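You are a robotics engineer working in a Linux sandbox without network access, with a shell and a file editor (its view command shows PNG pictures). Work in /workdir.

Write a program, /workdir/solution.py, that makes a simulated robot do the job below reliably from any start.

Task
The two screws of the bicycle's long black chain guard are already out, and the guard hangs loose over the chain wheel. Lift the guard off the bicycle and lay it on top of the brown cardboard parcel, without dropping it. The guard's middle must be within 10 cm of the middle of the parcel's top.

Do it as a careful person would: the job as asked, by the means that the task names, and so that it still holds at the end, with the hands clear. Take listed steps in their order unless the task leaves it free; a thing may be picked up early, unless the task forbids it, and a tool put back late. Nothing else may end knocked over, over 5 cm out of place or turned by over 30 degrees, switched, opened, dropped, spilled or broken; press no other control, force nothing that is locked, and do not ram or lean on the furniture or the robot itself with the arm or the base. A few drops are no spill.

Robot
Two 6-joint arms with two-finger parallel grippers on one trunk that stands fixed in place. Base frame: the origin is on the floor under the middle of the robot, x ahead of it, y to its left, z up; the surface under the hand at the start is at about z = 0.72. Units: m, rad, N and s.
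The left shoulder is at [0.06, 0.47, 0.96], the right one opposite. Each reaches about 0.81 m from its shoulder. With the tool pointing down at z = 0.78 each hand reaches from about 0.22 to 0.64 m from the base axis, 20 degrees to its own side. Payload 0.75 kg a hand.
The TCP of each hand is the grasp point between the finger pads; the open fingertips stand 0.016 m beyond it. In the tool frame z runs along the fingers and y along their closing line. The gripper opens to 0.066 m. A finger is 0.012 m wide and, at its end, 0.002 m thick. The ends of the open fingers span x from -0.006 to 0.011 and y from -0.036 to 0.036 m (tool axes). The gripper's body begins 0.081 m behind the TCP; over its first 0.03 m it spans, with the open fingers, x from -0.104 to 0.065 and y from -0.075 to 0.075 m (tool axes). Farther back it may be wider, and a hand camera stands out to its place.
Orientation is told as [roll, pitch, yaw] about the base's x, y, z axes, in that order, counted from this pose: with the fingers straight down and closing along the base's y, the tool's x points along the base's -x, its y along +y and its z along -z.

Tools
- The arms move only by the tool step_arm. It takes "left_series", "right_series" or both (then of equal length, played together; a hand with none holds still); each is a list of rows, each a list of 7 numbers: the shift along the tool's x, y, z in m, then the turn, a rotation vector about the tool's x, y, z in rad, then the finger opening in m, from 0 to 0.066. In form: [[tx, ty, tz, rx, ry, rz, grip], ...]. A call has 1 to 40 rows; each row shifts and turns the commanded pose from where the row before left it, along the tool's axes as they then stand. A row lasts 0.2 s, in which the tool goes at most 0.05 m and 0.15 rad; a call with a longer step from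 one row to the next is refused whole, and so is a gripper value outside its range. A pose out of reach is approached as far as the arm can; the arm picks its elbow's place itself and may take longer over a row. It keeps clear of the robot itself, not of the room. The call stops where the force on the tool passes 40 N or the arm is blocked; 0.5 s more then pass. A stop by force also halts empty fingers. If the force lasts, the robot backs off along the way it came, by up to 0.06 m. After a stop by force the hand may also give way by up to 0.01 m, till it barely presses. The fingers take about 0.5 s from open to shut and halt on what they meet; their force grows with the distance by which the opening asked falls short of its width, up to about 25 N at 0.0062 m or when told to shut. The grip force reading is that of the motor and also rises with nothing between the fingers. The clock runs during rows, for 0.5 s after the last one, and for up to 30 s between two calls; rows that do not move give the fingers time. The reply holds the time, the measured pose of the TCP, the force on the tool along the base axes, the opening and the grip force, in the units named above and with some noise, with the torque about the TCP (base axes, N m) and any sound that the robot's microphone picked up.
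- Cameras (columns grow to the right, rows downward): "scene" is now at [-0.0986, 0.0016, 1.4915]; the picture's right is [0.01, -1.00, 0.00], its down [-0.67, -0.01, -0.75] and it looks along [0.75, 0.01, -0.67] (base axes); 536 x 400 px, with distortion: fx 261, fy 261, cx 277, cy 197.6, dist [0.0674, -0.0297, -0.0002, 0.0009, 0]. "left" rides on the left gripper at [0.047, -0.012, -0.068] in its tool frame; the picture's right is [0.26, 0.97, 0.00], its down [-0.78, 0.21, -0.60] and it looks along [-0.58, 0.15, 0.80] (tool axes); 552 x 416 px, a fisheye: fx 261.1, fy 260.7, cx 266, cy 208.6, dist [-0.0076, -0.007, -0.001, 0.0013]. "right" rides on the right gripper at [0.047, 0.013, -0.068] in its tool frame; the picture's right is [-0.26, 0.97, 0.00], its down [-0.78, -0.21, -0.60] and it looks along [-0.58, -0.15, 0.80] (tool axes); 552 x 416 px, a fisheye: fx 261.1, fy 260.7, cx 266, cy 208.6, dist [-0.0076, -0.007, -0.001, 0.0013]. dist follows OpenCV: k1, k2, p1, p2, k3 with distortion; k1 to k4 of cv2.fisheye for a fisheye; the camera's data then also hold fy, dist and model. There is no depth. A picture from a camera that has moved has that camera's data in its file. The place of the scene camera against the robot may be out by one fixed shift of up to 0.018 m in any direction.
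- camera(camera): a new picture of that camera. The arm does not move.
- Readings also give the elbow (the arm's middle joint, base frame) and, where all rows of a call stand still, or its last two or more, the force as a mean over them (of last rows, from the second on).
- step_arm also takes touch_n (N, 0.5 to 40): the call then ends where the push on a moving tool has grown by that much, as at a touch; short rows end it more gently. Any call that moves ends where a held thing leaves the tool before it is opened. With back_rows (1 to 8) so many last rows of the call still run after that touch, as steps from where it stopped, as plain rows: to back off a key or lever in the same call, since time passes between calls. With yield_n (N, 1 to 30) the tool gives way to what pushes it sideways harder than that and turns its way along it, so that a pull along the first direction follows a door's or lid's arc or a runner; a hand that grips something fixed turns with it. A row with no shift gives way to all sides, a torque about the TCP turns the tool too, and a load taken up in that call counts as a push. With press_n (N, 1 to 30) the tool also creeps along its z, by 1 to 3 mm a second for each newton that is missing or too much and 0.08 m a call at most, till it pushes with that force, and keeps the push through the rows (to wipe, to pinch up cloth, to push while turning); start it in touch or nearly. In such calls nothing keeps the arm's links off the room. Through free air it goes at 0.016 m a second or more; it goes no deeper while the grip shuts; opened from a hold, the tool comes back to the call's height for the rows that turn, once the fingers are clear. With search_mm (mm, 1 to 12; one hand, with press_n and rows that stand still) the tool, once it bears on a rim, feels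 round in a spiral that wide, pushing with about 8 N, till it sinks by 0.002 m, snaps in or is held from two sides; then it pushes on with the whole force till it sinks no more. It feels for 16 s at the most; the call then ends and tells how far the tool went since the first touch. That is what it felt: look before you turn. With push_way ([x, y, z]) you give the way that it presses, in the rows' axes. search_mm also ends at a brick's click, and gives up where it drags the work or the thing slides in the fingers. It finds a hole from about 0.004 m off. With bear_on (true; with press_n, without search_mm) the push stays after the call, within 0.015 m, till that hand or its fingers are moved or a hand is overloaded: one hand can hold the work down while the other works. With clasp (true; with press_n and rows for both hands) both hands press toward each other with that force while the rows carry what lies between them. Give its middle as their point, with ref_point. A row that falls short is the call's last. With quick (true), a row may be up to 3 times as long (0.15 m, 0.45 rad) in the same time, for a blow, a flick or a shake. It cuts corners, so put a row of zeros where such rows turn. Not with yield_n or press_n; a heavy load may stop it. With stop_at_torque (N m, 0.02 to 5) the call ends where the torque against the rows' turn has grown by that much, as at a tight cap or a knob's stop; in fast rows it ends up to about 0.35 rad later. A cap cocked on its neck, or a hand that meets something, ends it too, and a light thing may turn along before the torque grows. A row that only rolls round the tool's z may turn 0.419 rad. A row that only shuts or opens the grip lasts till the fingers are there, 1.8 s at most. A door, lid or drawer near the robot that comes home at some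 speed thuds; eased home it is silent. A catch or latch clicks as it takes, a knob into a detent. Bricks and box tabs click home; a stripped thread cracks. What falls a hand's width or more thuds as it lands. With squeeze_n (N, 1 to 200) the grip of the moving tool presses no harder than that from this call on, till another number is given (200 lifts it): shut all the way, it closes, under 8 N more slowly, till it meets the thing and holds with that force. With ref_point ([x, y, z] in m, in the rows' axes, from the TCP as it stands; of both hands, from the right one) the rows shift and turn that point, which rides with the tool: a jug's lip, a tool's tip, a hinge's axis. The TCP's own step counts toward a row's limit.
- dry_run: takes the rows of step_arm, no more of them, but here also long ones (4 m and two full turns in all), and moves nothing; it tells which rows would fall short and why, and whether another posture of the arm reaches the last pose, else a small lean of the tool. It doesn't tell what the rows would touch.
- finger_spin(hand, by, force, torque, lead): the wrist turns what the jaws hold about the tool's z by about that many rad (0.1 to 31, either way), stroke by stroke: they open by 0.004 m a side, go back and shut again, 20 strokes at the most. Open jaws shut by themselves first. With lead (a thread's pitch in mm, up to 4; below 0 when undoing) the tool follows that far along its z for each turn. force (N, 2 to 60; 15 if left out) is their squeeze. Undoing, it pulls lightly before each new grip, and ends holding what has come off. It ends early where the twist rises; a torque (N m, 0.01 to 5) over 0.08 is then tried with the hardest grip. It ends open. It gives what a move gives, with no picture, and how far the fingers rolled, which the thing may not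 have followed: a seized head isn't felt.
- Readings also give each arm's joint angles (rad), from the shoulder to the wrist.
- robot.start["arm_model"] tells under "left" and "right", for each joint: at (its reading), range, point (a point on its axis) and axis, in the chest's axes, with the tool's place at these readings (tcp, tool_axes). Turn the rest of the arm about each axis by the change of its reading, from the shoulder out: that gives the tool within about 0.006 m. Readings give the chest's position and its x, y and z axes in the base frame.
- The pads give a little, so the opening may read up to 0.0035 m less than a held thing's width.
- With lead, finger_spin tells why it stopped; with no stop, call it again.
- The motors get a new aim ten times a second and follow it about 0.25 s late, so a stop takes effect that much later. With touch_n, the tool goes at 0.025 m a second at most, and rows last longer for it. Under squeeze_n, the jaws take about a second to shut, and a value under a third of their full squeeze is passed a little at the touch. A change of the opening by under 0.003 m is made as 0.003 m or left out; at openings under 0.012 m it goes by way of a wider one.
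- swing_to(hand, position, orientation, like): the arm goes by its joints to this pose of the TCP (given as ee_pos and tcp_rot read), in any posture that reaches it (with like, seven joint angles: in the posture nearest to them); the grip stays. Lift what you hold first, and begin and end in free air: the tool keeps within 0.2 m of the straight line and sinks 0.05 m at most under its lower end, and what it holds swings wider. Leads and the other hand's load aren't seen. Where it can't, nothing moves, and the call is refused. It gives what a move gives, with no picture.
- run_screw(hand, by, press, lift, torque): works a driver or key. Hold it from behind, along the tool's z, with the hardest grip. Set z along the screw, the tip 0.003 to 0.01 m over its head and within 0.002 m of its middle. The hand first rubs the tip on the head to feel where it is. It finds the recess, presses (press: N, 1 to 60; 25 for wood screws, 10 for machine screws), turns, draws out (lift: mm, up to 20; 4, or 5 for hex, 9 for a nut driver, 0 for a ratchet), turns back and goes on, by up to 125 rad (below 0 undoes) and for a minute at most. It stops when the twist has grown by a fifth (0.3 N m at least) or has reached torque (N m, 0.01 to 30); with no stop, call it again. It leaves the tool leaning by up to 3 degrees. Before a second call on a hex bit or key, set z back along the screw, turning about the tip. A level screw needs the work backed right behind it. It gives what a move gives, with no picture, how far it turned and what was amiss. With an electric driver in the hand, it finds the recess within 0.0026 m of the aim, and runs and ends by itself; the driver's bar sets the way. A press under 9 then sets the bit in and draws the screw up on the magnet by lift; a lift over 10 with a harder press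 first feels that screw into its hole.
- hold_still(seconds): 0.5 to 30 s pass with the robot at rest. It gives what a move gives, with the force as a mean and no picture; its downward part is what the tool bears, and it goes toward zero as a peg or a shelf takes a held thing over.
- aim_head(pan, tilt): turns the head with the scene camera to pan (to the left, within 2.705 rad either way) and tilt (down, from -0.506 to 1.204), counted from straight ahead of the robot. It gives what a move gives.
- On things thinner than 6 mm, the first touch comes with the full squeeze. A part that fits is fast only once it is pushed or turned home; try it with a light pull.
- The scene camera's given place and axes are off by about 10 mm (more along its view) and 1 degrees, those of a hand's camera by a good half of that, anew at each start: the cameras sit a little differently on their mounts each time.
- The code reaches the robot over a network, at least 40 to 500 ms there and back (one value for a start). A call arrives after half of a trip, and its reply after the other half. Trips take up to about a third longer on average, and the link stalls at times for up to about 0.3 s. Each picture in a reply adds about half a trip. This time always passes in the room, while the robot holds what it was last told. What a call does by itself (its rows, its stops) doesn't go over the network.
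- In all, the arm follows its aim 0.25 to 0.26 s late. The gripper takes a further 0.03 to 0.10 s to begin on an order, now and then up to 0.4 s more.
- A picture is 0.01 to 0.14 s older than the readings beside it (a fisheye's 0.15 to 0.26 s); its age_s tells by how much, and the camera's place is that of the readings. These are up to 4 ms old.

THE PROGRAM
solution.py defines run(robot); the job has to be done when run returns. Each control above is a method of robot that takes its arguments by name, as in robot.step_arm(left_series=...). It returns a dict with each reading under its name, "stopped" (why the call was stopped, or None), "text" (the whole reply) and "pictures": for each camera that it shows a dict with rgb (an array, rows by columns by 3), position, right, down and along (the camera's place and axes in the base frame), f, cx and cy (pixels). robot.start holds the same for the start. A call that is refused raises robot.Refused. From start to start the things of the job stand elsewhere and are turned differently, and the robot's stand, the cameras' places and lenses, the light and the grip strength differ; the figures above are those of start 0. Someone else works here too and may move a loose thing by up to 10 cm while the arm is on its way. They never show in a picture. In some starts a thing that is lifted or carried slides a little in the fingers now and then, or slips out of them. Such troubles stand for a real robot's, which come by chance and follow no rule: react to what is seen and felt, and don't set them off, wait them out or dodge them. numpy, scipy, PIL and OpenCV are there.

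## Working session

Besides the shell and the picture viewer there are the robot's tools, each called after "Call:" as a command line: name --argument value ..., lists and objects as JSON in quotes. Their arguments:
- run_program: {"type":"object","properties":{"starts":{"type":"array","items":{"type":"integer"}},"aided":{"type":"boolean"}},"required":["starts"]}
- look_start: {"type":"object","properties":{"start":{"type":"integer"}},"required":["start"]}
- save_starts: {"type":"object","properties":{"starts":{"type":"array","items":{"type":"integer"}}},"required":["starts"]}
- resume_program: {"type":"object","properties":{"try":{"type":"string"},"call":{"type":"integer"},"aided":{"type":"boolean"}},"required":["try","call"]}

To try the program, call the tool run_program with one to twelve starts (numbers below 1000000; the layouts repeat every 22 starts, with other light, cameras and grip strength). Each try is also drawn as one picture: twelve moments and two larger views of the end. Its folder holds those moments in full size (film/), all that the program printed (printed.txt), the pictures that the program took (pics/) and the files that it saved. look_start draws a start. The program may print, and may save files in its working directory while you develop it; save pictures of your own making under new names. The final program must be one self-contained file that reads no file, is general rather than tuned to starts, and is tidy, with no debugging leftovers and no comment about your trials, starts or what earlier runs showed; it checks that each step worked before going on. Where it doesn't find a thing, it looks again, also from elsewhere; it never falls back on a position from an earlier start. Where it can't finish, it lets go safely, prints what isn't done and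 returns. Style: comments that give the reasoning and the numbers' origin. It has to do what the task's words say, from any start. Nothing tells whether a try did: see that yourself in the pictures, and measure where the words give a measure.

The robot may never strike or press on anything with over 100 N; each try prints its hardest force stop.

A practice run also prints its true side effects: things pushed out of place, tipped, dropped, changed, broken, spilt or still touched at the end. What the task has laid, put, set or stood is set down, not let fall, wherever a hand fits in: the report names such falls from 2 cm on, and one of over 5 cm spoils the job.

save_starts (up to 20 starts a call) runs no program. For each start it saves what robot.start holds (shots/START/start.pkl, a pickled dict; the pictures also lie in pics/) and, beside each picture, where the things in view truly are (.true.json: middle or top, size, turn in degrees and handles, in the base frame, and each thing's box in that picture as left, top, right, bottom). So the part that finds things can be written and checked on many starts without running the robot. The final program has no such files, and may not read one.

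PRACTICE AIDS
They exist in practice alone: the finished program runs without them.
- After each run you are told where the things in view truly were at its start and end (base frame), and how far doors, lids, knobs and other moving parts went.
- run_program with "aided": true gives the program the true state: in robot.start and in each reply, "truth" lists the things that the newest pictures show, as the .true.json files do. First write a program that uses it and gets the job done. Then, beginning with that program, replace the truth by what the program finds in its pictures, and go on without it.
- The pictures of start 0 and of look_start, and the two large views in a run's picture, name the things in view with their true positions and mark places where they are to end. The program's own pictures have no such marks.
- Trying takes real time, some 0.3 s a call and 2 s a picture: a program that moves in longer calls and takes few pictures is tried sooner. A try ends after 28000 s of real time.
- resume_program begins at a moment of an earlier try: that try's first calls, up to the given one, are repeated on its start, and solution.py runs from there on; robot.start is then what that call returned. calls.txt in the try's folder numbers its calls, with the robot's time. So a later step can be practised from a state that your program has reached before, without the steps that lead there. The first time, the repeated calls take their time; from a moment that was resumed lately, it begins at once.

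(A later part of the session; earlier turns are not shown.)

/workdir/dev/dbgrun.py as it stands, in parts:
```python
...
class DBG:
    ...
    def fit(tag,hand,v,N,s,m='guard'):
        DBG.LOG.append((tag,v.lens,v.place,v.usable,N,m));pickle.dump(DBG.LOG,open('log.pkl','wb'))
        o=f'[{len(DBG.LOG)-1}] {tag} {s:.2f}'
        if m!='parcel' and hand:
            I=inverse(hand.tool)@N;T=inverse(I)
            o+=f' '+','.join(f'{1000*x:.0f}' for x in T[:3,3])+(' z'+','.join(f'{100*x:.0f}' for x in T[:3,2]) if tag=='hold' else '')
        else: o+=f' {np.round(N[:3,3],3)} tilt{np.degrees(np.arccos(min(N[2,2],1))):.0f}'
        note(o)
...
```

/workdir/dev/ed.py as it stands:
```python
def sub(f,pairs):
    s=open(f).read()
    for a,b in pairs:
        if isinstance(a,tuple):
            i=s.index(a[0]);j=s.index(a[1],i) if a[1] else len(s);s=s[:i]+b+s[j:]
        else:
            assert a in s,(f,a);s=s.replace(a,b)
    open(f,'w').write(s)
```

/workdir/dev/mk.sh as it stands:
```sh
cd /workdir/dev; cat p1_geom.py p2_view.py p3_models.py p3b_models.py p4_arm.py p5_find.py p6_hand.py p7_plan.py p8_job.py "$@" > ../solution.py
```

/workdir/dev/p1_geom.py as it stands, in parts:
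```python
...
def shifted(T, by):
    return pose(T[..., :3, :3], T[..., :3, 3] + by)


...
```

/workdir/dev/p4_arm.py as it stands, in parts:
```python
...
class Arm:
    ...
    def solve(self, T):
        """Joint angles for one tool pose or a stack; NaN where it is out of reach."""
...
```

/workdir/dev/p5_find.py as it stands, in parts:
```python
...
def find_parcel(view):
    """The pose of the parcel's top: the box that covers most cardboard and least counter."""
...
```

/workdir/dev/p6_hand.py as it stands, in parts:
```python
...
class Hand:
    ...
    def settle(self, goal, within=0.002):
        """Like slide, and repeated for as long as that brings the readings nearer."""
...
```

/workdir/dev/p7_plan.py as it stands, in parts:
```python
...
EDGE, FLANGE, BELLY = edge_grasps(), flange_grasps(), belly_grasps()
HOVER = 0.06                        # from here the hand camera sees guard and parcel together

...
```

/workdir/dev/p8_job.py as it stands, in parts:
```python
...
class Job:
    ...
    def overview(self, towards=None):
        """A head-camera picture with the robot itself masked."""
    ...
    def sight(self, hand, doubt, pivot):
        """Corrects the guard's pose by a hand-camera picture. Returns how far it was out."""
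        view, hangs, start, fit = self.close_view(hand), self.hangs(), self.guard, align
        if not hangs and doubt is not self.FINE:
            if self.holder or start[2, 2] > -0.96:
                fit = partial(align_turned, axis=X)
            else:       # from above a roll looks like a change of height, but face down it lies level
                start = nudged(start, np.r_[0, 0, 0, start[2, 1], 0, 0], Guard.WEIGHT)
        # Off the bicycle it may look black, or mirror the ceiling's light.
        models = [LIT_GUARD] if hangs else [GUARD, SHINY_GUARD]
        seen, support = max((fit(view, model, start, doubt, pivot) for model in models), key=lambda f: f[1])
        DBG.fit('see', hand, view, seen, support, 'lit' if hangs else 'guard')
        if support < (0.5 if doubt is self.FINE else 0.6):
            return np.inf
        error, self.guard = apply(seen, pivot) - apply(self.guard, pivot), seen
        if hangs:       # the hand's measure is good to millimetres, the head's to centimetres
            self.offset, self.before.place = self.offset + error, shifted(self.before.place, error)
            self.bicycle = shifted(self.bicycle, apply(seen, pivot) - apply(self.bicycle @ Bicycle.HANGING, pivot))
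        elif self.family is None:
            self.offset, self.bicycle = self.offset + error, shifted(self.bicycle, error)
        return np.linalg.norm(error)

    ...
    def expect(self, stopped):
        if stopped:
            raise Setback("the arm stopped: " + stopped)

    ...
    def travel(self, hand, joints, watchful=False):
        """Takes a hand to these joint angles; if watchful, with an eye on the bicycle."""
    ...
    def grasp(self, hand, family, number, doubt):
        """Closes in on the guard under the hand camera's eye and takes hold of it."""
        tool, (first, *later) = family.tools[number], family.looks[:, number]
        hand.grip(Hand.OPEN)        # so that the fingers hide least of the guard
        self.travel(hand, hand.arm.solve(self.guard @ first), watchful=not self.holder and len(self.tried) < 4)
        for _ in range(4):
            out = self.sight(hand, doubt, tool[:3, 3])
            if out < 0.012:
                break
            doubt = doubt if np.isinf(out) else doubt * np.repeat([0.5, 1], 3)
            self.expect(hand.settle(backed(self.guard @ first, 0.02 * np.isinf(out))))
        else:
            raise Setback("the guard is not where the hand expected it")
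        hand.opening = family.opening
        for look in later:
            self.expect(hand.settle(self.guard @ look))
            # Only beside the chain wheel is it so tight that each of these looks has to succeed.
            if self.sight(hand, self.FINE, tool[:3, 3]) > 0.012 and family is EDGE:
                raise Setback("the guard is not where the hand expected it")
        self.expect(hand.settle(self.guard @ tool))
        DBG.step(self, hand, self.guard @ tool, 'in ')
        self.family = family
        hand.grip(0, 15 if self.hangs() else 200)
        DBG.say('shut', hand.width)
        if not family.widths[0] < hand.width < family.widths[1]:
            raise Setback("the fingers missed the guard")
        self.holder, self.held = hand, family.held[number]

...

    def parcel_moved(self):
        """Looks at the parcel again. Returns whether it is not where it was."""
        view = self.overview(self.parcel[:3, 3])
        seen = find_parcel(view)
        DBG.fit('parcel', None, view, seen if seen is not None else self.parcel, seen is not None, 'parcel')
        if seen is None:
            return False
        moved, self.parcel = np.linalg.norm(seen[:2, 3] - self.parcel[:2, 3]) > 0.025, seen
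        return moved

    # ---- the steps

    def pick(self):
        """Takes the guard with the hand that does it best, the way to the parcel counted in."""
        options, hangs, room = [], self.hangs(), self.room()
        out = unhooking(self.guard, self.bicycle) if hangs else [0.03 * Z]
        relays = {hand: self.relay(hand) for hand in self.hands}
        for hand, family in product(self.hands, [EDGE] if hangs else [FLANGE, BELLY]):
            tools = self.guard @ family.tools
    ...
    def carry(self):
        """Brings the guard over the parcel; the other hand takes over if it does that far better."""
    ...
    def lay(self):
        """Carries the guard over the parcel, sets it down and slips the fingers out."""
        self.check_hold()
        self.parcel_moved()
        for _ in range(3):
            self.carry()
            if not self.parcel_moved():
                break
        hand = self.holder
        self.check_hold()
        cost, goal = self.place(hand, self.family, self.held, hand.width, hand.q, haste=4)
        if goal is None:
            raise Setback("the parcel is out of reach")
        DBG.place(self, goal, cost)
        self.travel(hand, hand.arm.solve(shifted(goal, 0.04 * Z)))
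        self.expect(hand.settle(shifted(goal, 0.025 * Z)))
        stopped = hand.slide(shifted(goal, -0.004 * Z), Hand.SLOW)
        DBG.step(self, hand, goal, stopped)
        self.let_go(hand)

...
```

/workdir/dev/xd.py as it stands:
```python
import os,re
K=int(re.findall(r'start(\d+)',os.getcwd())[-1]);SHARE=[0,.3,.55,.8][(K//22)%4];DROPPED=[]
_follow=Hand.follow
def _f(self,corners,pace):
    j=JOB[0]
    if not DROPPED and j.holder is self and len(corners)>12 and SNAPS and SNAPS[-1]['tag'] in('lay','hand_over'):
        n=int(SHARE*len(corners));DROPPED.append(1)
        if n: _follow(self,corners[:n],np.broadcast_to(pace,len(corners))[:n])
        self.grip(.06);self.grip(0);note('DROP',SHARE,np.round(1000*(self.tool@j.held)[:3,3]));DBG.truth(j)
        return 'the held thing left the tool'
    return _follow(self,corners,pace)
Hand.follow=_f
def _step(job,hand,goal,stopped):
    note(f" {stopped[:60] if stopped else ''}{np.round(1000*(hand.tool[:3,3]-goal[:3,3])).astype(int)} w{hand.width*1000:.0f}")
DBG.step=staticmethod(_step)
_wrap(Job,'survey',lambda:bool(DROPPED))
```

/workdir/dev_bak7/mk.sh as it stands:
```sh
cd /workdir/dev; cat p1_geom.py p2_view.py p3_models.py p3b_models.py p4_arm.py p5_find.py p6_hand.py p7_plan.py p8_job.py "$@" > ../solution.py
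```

View /workdir/pics/a.jpg

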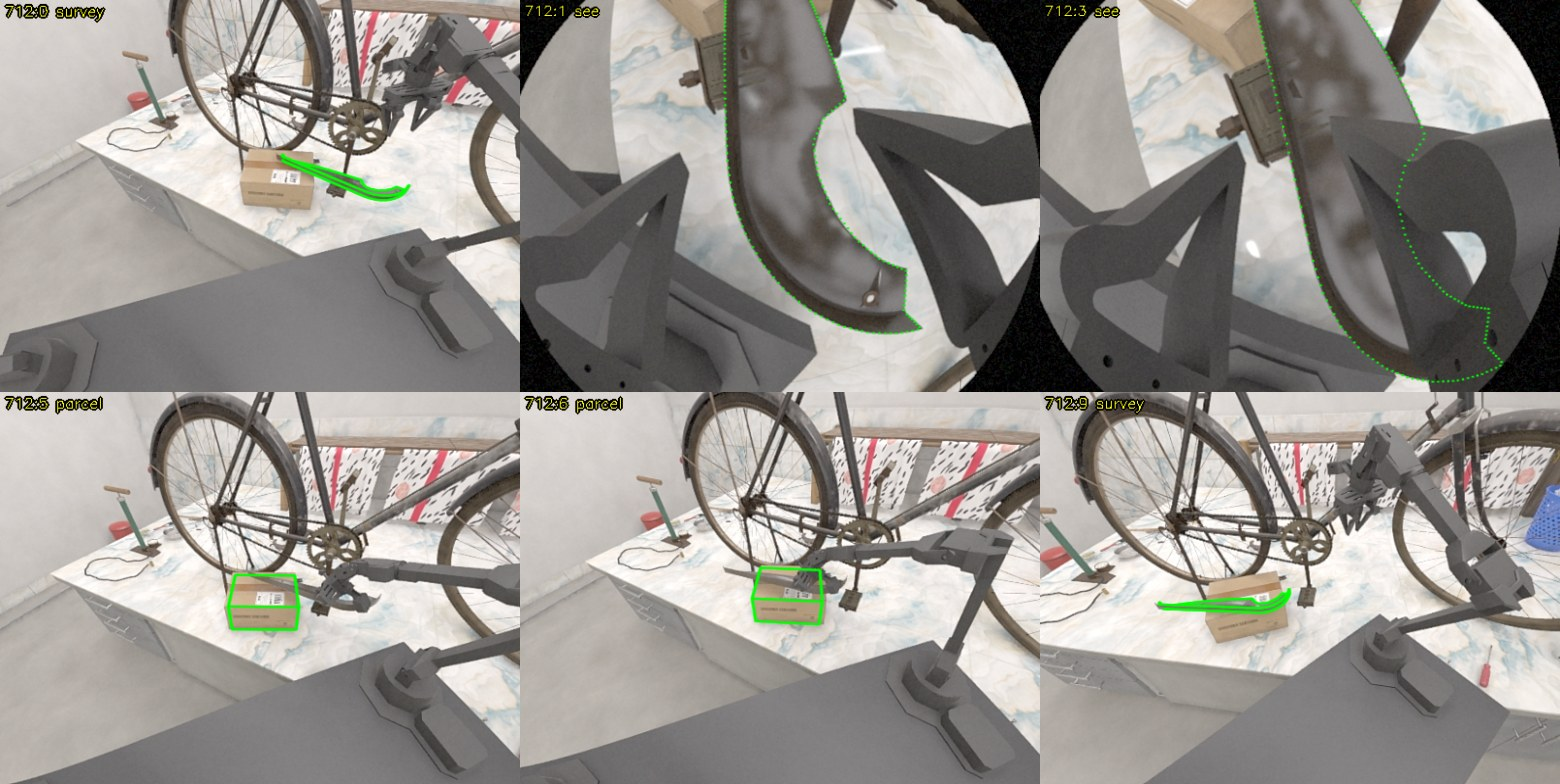

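```bash
cd /workdir/dev; cat > /tmp/e.py <<'E'
from ed import sub
sub('p8_job.py',[("""        elif self.family is None:
            self.offset, self.bicycle = self.offset + error, shifted(self.bicycle, error)
""","""        elif self.family is None:       # lying, half of the error is the head's fit and not its place
            self.offset, self.bicycle = self.offset + error / 2, shifted(self.bicycle, error / 2)
"""),
(("    def parcel_moved(self):","    # ---- the steps"),'''    def parcel_moved(self, by):
        """Looks at the parcel again. Returns whether it is more than `by` from where it was."""
        view = self.overview(self.parcel[:3, 3])
        seen = find_parcel(view)
        DBG.fit('parcel', None, view, seen if seen is not None else self.parcel, seen is not None, 'parcel')
        moved = seen is not None and np.linalg.norm(seen[:2, 3] - self.parcel[:2, 3]) > by
        if moved:
            self.parcel = seen
        return moved

'''),
("""        self.parcel_moved()
        for _ in range(3):
            self.carry()
            if not self.parcel_moved():
""","""        self.parcel_moved(by=0)
        for _ in range(3):
            self.carry()
            if not self.parcel_moved(by=0.025):     # half hidden by the hand, it seems up to 2 cm off
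""")])
sub('p7_plan.py',[("HOVER = 0.06                        # from here the hand camera sees guard and parcel together","HOVER = 0.06                        # height over the parcel at which the carrying ends")])
E
PYTHONPATH=. python3 /tmp/e.py; sh mk.sh dbgrun.py; cd ../runs;  sed -n '/DROP/,$p' 110_start728/dbg.txt | cut -c1-140;  sed -n '/DROP/,$p' 110_start736/dbg.txt | cut -c1-140 | head -8
```

```text
DROP 0.3 [ 364.   62. 1172.]
   truth [0.244, 0.01, 0.776] -90.0 90 [0.72, 0.831]
SETBACK the arm stopped: the held thing left the tool
#39 lay
SETBACK the guard has left the hand
#45 survey
[7] survey [252  14 765] [491 -27] s1.95 z-0.05 cr218
pick right B 3 [3.  1.6 1.8]
[8] see 0.81 38,-107,132
[9] see 0.88 46,-103,124
  ! t100 n23 row 10 F e113 p[358 -45 887] q[0.93, 0.51, 1.44, 0.08, 0.99, 2.49] f[-3 -2  0]
  ! t106 n41 row 27 F e96 p[354 -44 884] q[0.96, 0.48, 1.52, 0.04, 0.87, 2.54] f[-2 -4  2]
  ! t112 n38 row 27 F e87 p[342 -38 883] q[0.98, 0.46, 1.56, 0.03, 0.82, 2.56] f[-2 -4  3]
  ! t118 n35 row 26 F e84 p[337 -36 883] q[1.0, 0.45, 1.57, 0.02, 0.82, 2.57] f[ 0 -1  4]
SETBACK the arm stopped: stopped in row 26 (right hand): the force on the tool passed its limit at 40 N (the readings 
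#67 survey
[10] survey [247  17 770] [461 -23] s1.93 z-0.04 cr221
pick right B 2 [7.  3.2 3.5 3.4]
[11] see 0.65 57,-104,126
[12] see 0.76 61,-103,123
  ! t157 n23 row 9  F e134 p[365 -55 885] q[0.86, 0.43, 1.62, 0.3, 0.76, 2.25] f[-5 -4 -1]
  ! t163 n43 row 30 F e94 p[349 -48 882] q[0.91, 0.39, 1.71, 0.29, 0.63, 2.29] f[-3 -5  1]
  ! t169 n38 row 27 F e91 p[346 -46 882] q[0.92, 0.38, 1.74, 0.28, 0.58, 2.31] f[-1 -3  3]
SETBACK the arm stopped: stopped in row 27 (right hand): the force on the tool passed its limit at 42 N (the readings 
#90 survey
[13] survey [247  17 770] [447 -17] s1.91 z-0.04 cr221
pick right B 1 [4.3]
way m0.033 -34/27/62 -> -34/58/64 sp-6
  ! t197 n24 row 23 F e41 p[376 -72 882] q[0.74, 0.41, 1.74, 0.69, 0.69, 1.81] f[3 1 4]
[14] see 0.64 107,-84,201
[15] see 0.77 95,-119,23
  ! t225 n36 row 11 F e110 p[293 -26 891] q[0.87, 0.41, 1.74, 0.86, 0.8, 1.98] f[5 2 3]
  ! t232 n52 row 30 F e100 p[321  -8 895] q[0.77, 0.56, 1.57, 1.06, 1.01, 1.88] f[6 4 2]
  ! t237 n41 row 24 F e102 p[332   0 896] q[0.74, 0.65, 1.46, 1.12, 1.13, 1.88] f[-1 -2  2]
  ! t242 n41 row 24 F e104 p[337   0 896] q[0.72, 0.69, 1.42, 1.14, 1.2, 1.89] f[3 1 2]
SETBACK the arm stopped: stopped in row 24 (right hand): the force on the tool passed its limit at 40 N (the readings 
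#120 survey
[16] survey [252  14 760] [419   1] s1.86 z-0.05 cr218
SETBACK no hand can get at the guard
DROP 0.3 [ 432.   89. 1170.]
   truth [0.715, 0.253, 0.745] -104.0 177 [0.718, 0.772]
SETBACK the arm stopped: the held thing left the tool
#39 lay
SETBACK the guard has left the hand
#45 survey
[7] survey [700 243 750] [456 -77] s1.42 z-1.00 cr224
SETBACK no hand can get at the guard
```

View /workdir/runs/110_start728/film.png

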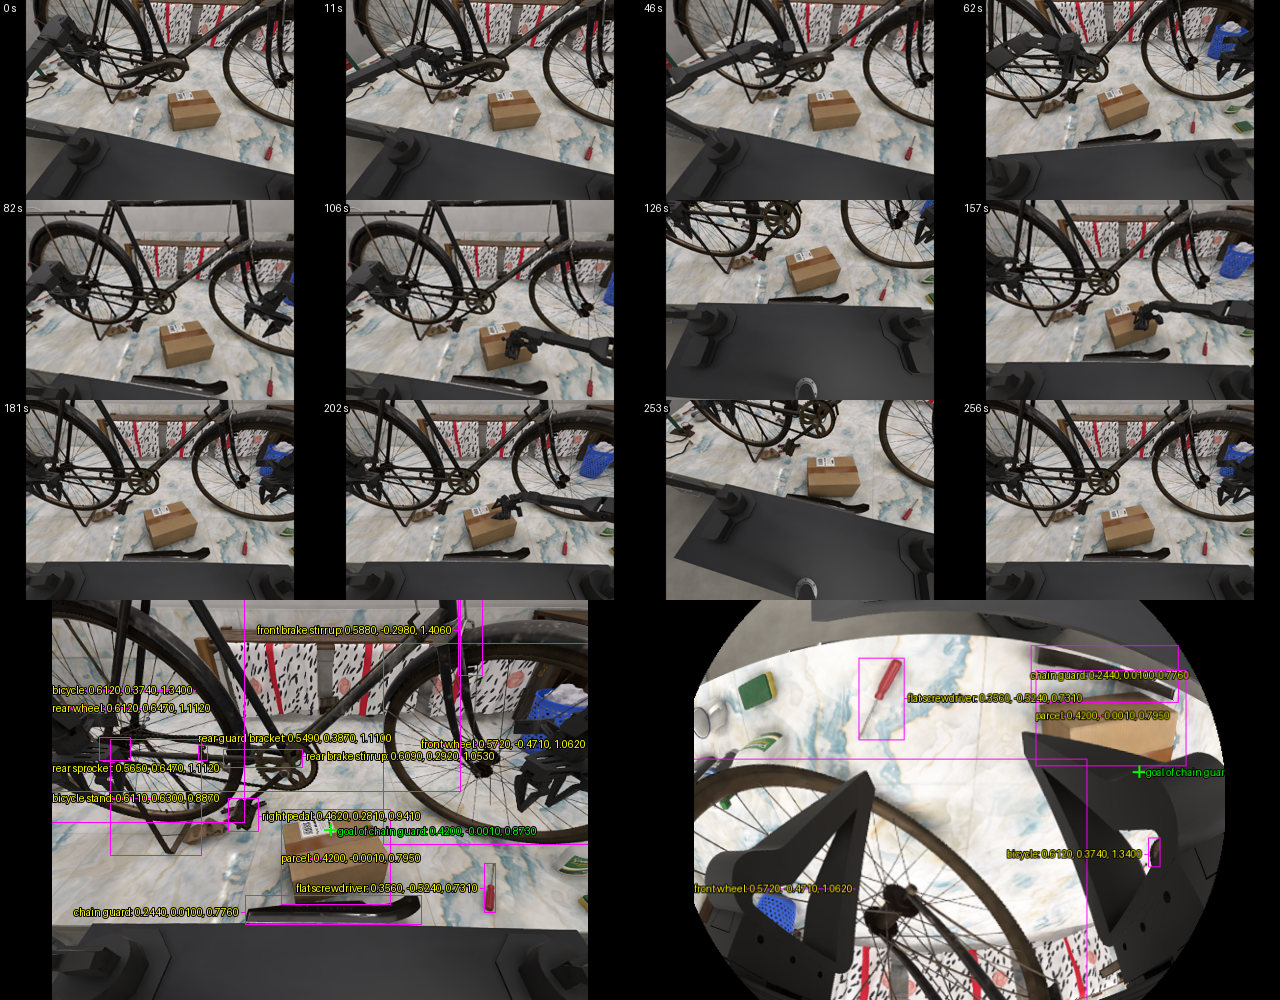

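```bash
cd /workdir/dev; cat > /tmp/e.py <<'E'
from ed import sub
sub('p8_job.py',[("""        for look in later:
            self.expect(hand.settle(self.guard @ look))
""","""        for look in later:
            if family is not EDGE and not self.holder:      # lying anywhere, it may have the parcel beside it
                self.travel(hand, hand.arm.solve(self.guard @ look))
            self.expect(hand.settle(self.guard @ look))
""")])
E
PYTHONPATH=. python3 /tmp/e.py; sh mk.sh dbgrun.py xd.py; ls ../runs/100_start625/film; python3 - <<'E'
import cv2,glob,numpy as np
a=[cv2.imread(sorted(glob.glob(f'/workdir/runs/{r}/film/*'))[-1]) for r in ('100_start625','044_start293')]
cv2.imwrite('/workdir/pics/a.jpg',np.hstack([cv2.resize(x,(804,600),interpolation=cv2.INTER_CUBIC) for x in a]))
E
```

```text
00_0s.png
01_9s.png
02_29s.png
03_45s.png
04_58s.png
05_71s.png
06_86s.png
07_97s.png
08_108s.png
09_119s.png
10_134s.png
11_143s.png
```

View /workdir/pics/a.jpg

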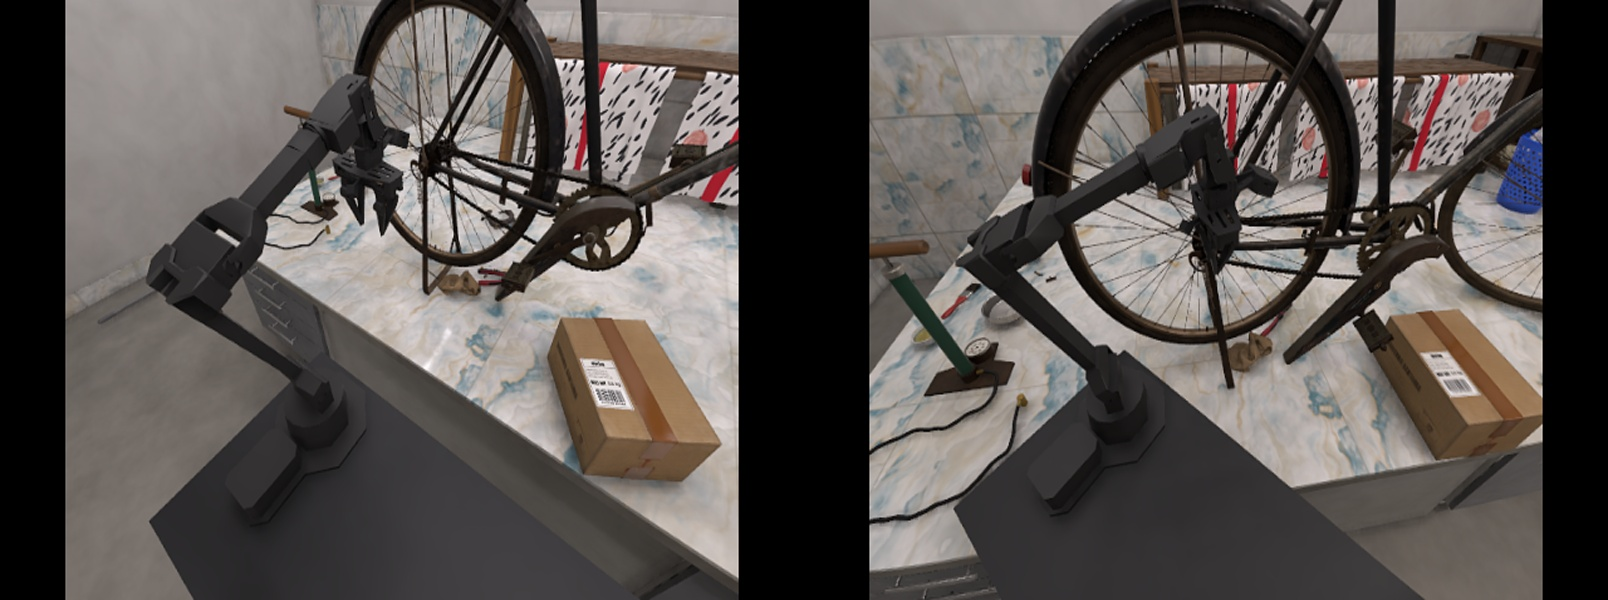

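```bash
cd /workdir; ls; ls dev; wc -l dev/p*.py; cat dev/mk.sh; cat dev/dbgrun.py
```

```text
dev
dev_bak1
dev_bak2
dev_bak3
dev_bak4
dev_bak5
dev_bak6
dev_bak7
pics
runs
shots
solution.py
start0
tab.py
G0.pkl
b1.py
ba2.pkl
base.py
bk.py
c1.py
cl.py
cl2.py
d.sh
data.py
dbg.py
dbgrun.py
e1.py
e10.py
e11.py
e12.py
e13.py
e14.py
e15.py
e16.py
e17.py
e18.py
e19.py
e2.py
e20.py
e21.py
e22.py
e23.py
e3.py
e4.py
e5.py
e6.py
e7.py
e8.py
e9.py
ed.py
f1.py
f2.py
f3.py
fd.py
fing.py
fing2.py
flip.py
g1.py
g2.py
g2b.py
gfit.pkl
h1.py
hdr.py
ho.pkl
ho.py
ho2.py
hold.py
jam.py
l5.py
l5b.py
l7.py
l7b.py
l8.py
lp.py
m2.py
m3.py
m4.py
mall.sh
mc.py
mc2.py
mem.py
mk.sh
mock.py
mont.py
mv.py
mv2.py
mv3.py
n1.py
n2.py
n3.py
n4.py
n5.py
n6.py
n7.py
n8.py
o0
o1
op.py
ov.py
p1_geom.py
p2_view.py
p3_models.py
p3b_models.py
p4_arm.py
p5_find.py
p6_hand.py
p7_plan.py
p8_job.py
pl.py
pm.py
pr.py
q1.py
q10.py
q2.py
q3.py
q4.py
q5.py
q6.py
q7.py
q8.py
q9.py
r1.py
r2.py
r3.py
r4.py
r5.py
r6.py
r7.py
r8.py
r9.py
rim.py
s5.py
seq.py
sfm.py
t1.py
t2.py
t3.py
t4.py
t5.py
t8.py
tf.py
tg.py
tg2.py
tp.py
u.sh
v.sh
v7.py
vb.py
vf.py
vl.py
vm.py
vz.py
vz2.py
x1.py
x10.py
x11.py
x12.py
x2.py
x3.py
x4.py
x5.py
x6.py
x7.py
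x8.py
x9.py
xb.py
xd.py
xh.py
xh_.py
xp.py
xs.py
xv.py
   84 dev/p1_geom.py
  237 dev/p2_view.py
  126 dev/p3_models.py
  112 dev/p3b_models.py
  207 dev/p4_arm.py
  153 dev/p5_find.py
  134 dev/p6_hand.py
  189 dev/p7_plan.py
  453 dev/p8_job.py
   24 dev/pl.py
    7 dev/pm.py
   18 dev/pr.py
 1744 total
cd /workdir/dev; cat p1_geom.py p2_view.py p3_models.py p3b_models.py p4_arm.py p5_find.py p6_hand.py p7_plan.py p8_job.py "$@" > ../solution.py
import pickle
def note(*a):
    with open('dbg.txt','a') as f: print(*a,file=f)
class DBG:
    LOG=[];ROUNDS=8
    @staticmethod
    def survey(job,v,score):
        DBG.LOG.append(('survey',v.lens,v.place,v.usable,job.guard,'guard'));pickle.dump(DBG.LOG,open('log.pkl','wb'))
        note(f'[{len(DBG.LOG)-1}] survey',np.round(1000*job.guard[:3,3]).astype(int),np.round(1000*job.parcel[:2,3]).astype(int),f's{score:.2f} z{job.guard[2,2]:.2f} cr{np.degrees(job.crank):.0f}')
    @staticmethod
    def say(*a): note(*[str(x)[:110] for x in a])
    @staticmethod
    def fit(tag,hand,v,N,s,m='guard'):
        DBG.LOG.append((tag,v.lens,v.place,v.usable,N,m));pickle.dump(DBG.LOG,open('log.pkl','wb'))
        o=f'[{len(DBG.LOG)-1}] {tag} {s:.2f}'
        if m!='parcel' and hand:
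            I=inverse(hand.tool)@N;T=inverse(I)
            o+=f' '+','.join(f'{1000*x:.0f}' for x in T[:3,3])+(' z'+','.join(f'{100*x:.0f}' for x in T[:3,2]) if tag=='hold' else '')
        else: o+=f' {np.round(N[:3,3],3)} tilt{np.degrees(np.arccos(min(N[2,2],1))):.0f}'
        note(o)
    @staticmethod
    def place(job,T,c):
        g=inverse(job.parcel)@T@job.held;note(f'place c{c:.1f} at{np.round(1000*g[:3,3]).astype(int)} roll{np.degrees(np.arccos(np.clip(g[2,2],-1,1))):.0f} yaw{np.degrees(np.arctan2(g[1,0],g[0,0])):.0f}')
    @staticmethod
    def truth(job):
        if 'truth' in job.robot.start:
            g={t['name']:t for t in job.robot.camera(camera='scene')['truth']}.get('chain guard',{});note('   truth',g.get('centre'),g.get('yaw'),g.get('tilt'),g.get('foot_top_z'))
    @staticmethod
    def variant(V):
        import os,re
        k=int(re.findall(r'start(\d+)',os.getcwd())[-1])//22;return V[k%len(V)]
    @staticmethod
    def step(job,hand,goal,stopped):
        o=f" {stopped[:60] if stopped else ''}{np.round(1000*(hand.tool[:3,3]-goal[:3,3])).astype(int)} {np.round(np.degrees(turn_of(hand.tool[:3,:3]@goal[:3,:3].T))).astype(int)} w{hand.width*1000:.0f}"
        if 'truth' in job.robot.start:
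            t={t['name']:t for t in job.robot.camera(camera='scene')['truth']};g=t.get('chain guard')
            if g: o+=f" {np.round(1000*np.array(g['centre'])).astype(int)} {g['yaw']:.0f} {g['tilt']} {g['foot_top_z']} cr{t.get('pedal crank',{}).get('now')}"
        note(o)
    @staticmethod
    def way(arm,room,load,path,band,spare,margin):
        f=lambda p:'/'.join(f'{1000*x:.0f}' for x in np.percentile(room.clearance(arm,p,load),[0,15,50]))
        if margin<.03 or spare<-.005: note(f'way m{margin} {f(path)} -> {f(band)} sp{1000*spare:.0f}')
_send=Hand.send
def _s(self,aims,**o):
    r=_send(self,aims,**o);e=np.linalg.norm(self.tool[:3,3]-aims[-1][:3,3])
    if r or e>.06:
        t=self.reply['text'];f=self.reply[self.side+'_contact_force']
        note(f"  ! t{self.reply['t']:.0f} n{len(aims)} {(r or '')[11:17]}{' F' if r and 'force' in r else (r or '')[28:60]} e{1000*e:.0f} p{np.round(1000*self.tool[:3,3]).astype(int)} q{np.round(self.q,2).tolist()} f{np.round(f).astype(int)}",)
    return r
Hand.send=_s
class Counting:
    def __init__(s,r): s.r=r;s.n=0;s.start=r.start;s.Refused=r.Refused
    def __getattr__(s,k):
        def f(**a):
            s.n+=1;return getattr(s.r,k)(**a)
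        return f
SNAPS=[];JOB=[]
def snap(tag):
    j=JOB[0];F=[EDGE,FLANGE,BELLY,None]
    SNAPS.append(dict(tag=tag,call=j.robot.n,hands=[{k:getattr(h,k) for k in 'aim opening home bias slack mount stated'.split()} for h in j.hands],
        job={k:getattr(j,k) for k in 'bicycle parcel guard crank held offset'.split()},family=F.index(j.family),holder=j.hands.index(j.holder) if j.holder else None,
        before=j.before and (j.before.lens,j.before.place,j.before.usable),args=ARGS[:]))
    pickle.dump(SNAPS,open('snaps.pkl','wb'));note(f'#{j.robot.n} {tag}')
ARGS=[]
def _wrap(cls,name,when=lambda *a,**k:True):
    f=getattr(cls,name)
    def g(self,*a,**k):
        if name=='grasp': ARGS[:]=[self.hands.index(a[0]),[EDGE,FLANGE,BELLY,None].index(a[1]),a[2]]
        elif when(*a,**k): snap(name)
        return f(self,*a,**k)
    setattr(cls,name,g)
_wrap(Hand,'grip',lambda o,s=200:o==0 and s<100);_wrap(Job,'hand_over');_wrap(Job,'lay');_wrap(Job,'grasp')
_init=Job.__init__
def _i(self,robot): JOB[:]=[self];_init(self,Counting(robot))
Job.__init__=_i
def restore(robot,run,call):
    s=[s for s in pickle.load(open(f'/workdir/runs/{run}/snaps.pkl','rb')) if s['call']==call][0];F=[EDGE,FLANGE,BELLY,None]
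    j=Job.__new__(Job);JOB[:]=[j];j.robot=Counting(robot);j.hands=[];rep=robot.hold_still(seconds=.5) if 'left_ee_pos' not in robot.start else robot.start
    for side,d in zip(HANDS,s['hands']):
        h=Hand.__new__(Hand);h.robot,h.side,h.arm=j.robot,side,Arm(side);h.__dict__.update(d);h.read(rep);j.hands.append(h)
    j.__dict__.update(s['job']);j.family=F[s['family']];j.holder=None if s['holder'] is None else j.hands[s['holder']];j.before=None;j.tried=[]
    if s['before']: j.before=View(s['before'][0]);j.before.place,j.before.usable=s['before'][1:]
    a=s['args'];return j,(a and (j.hands[a[0]],F[a[1]],a[2]))
```

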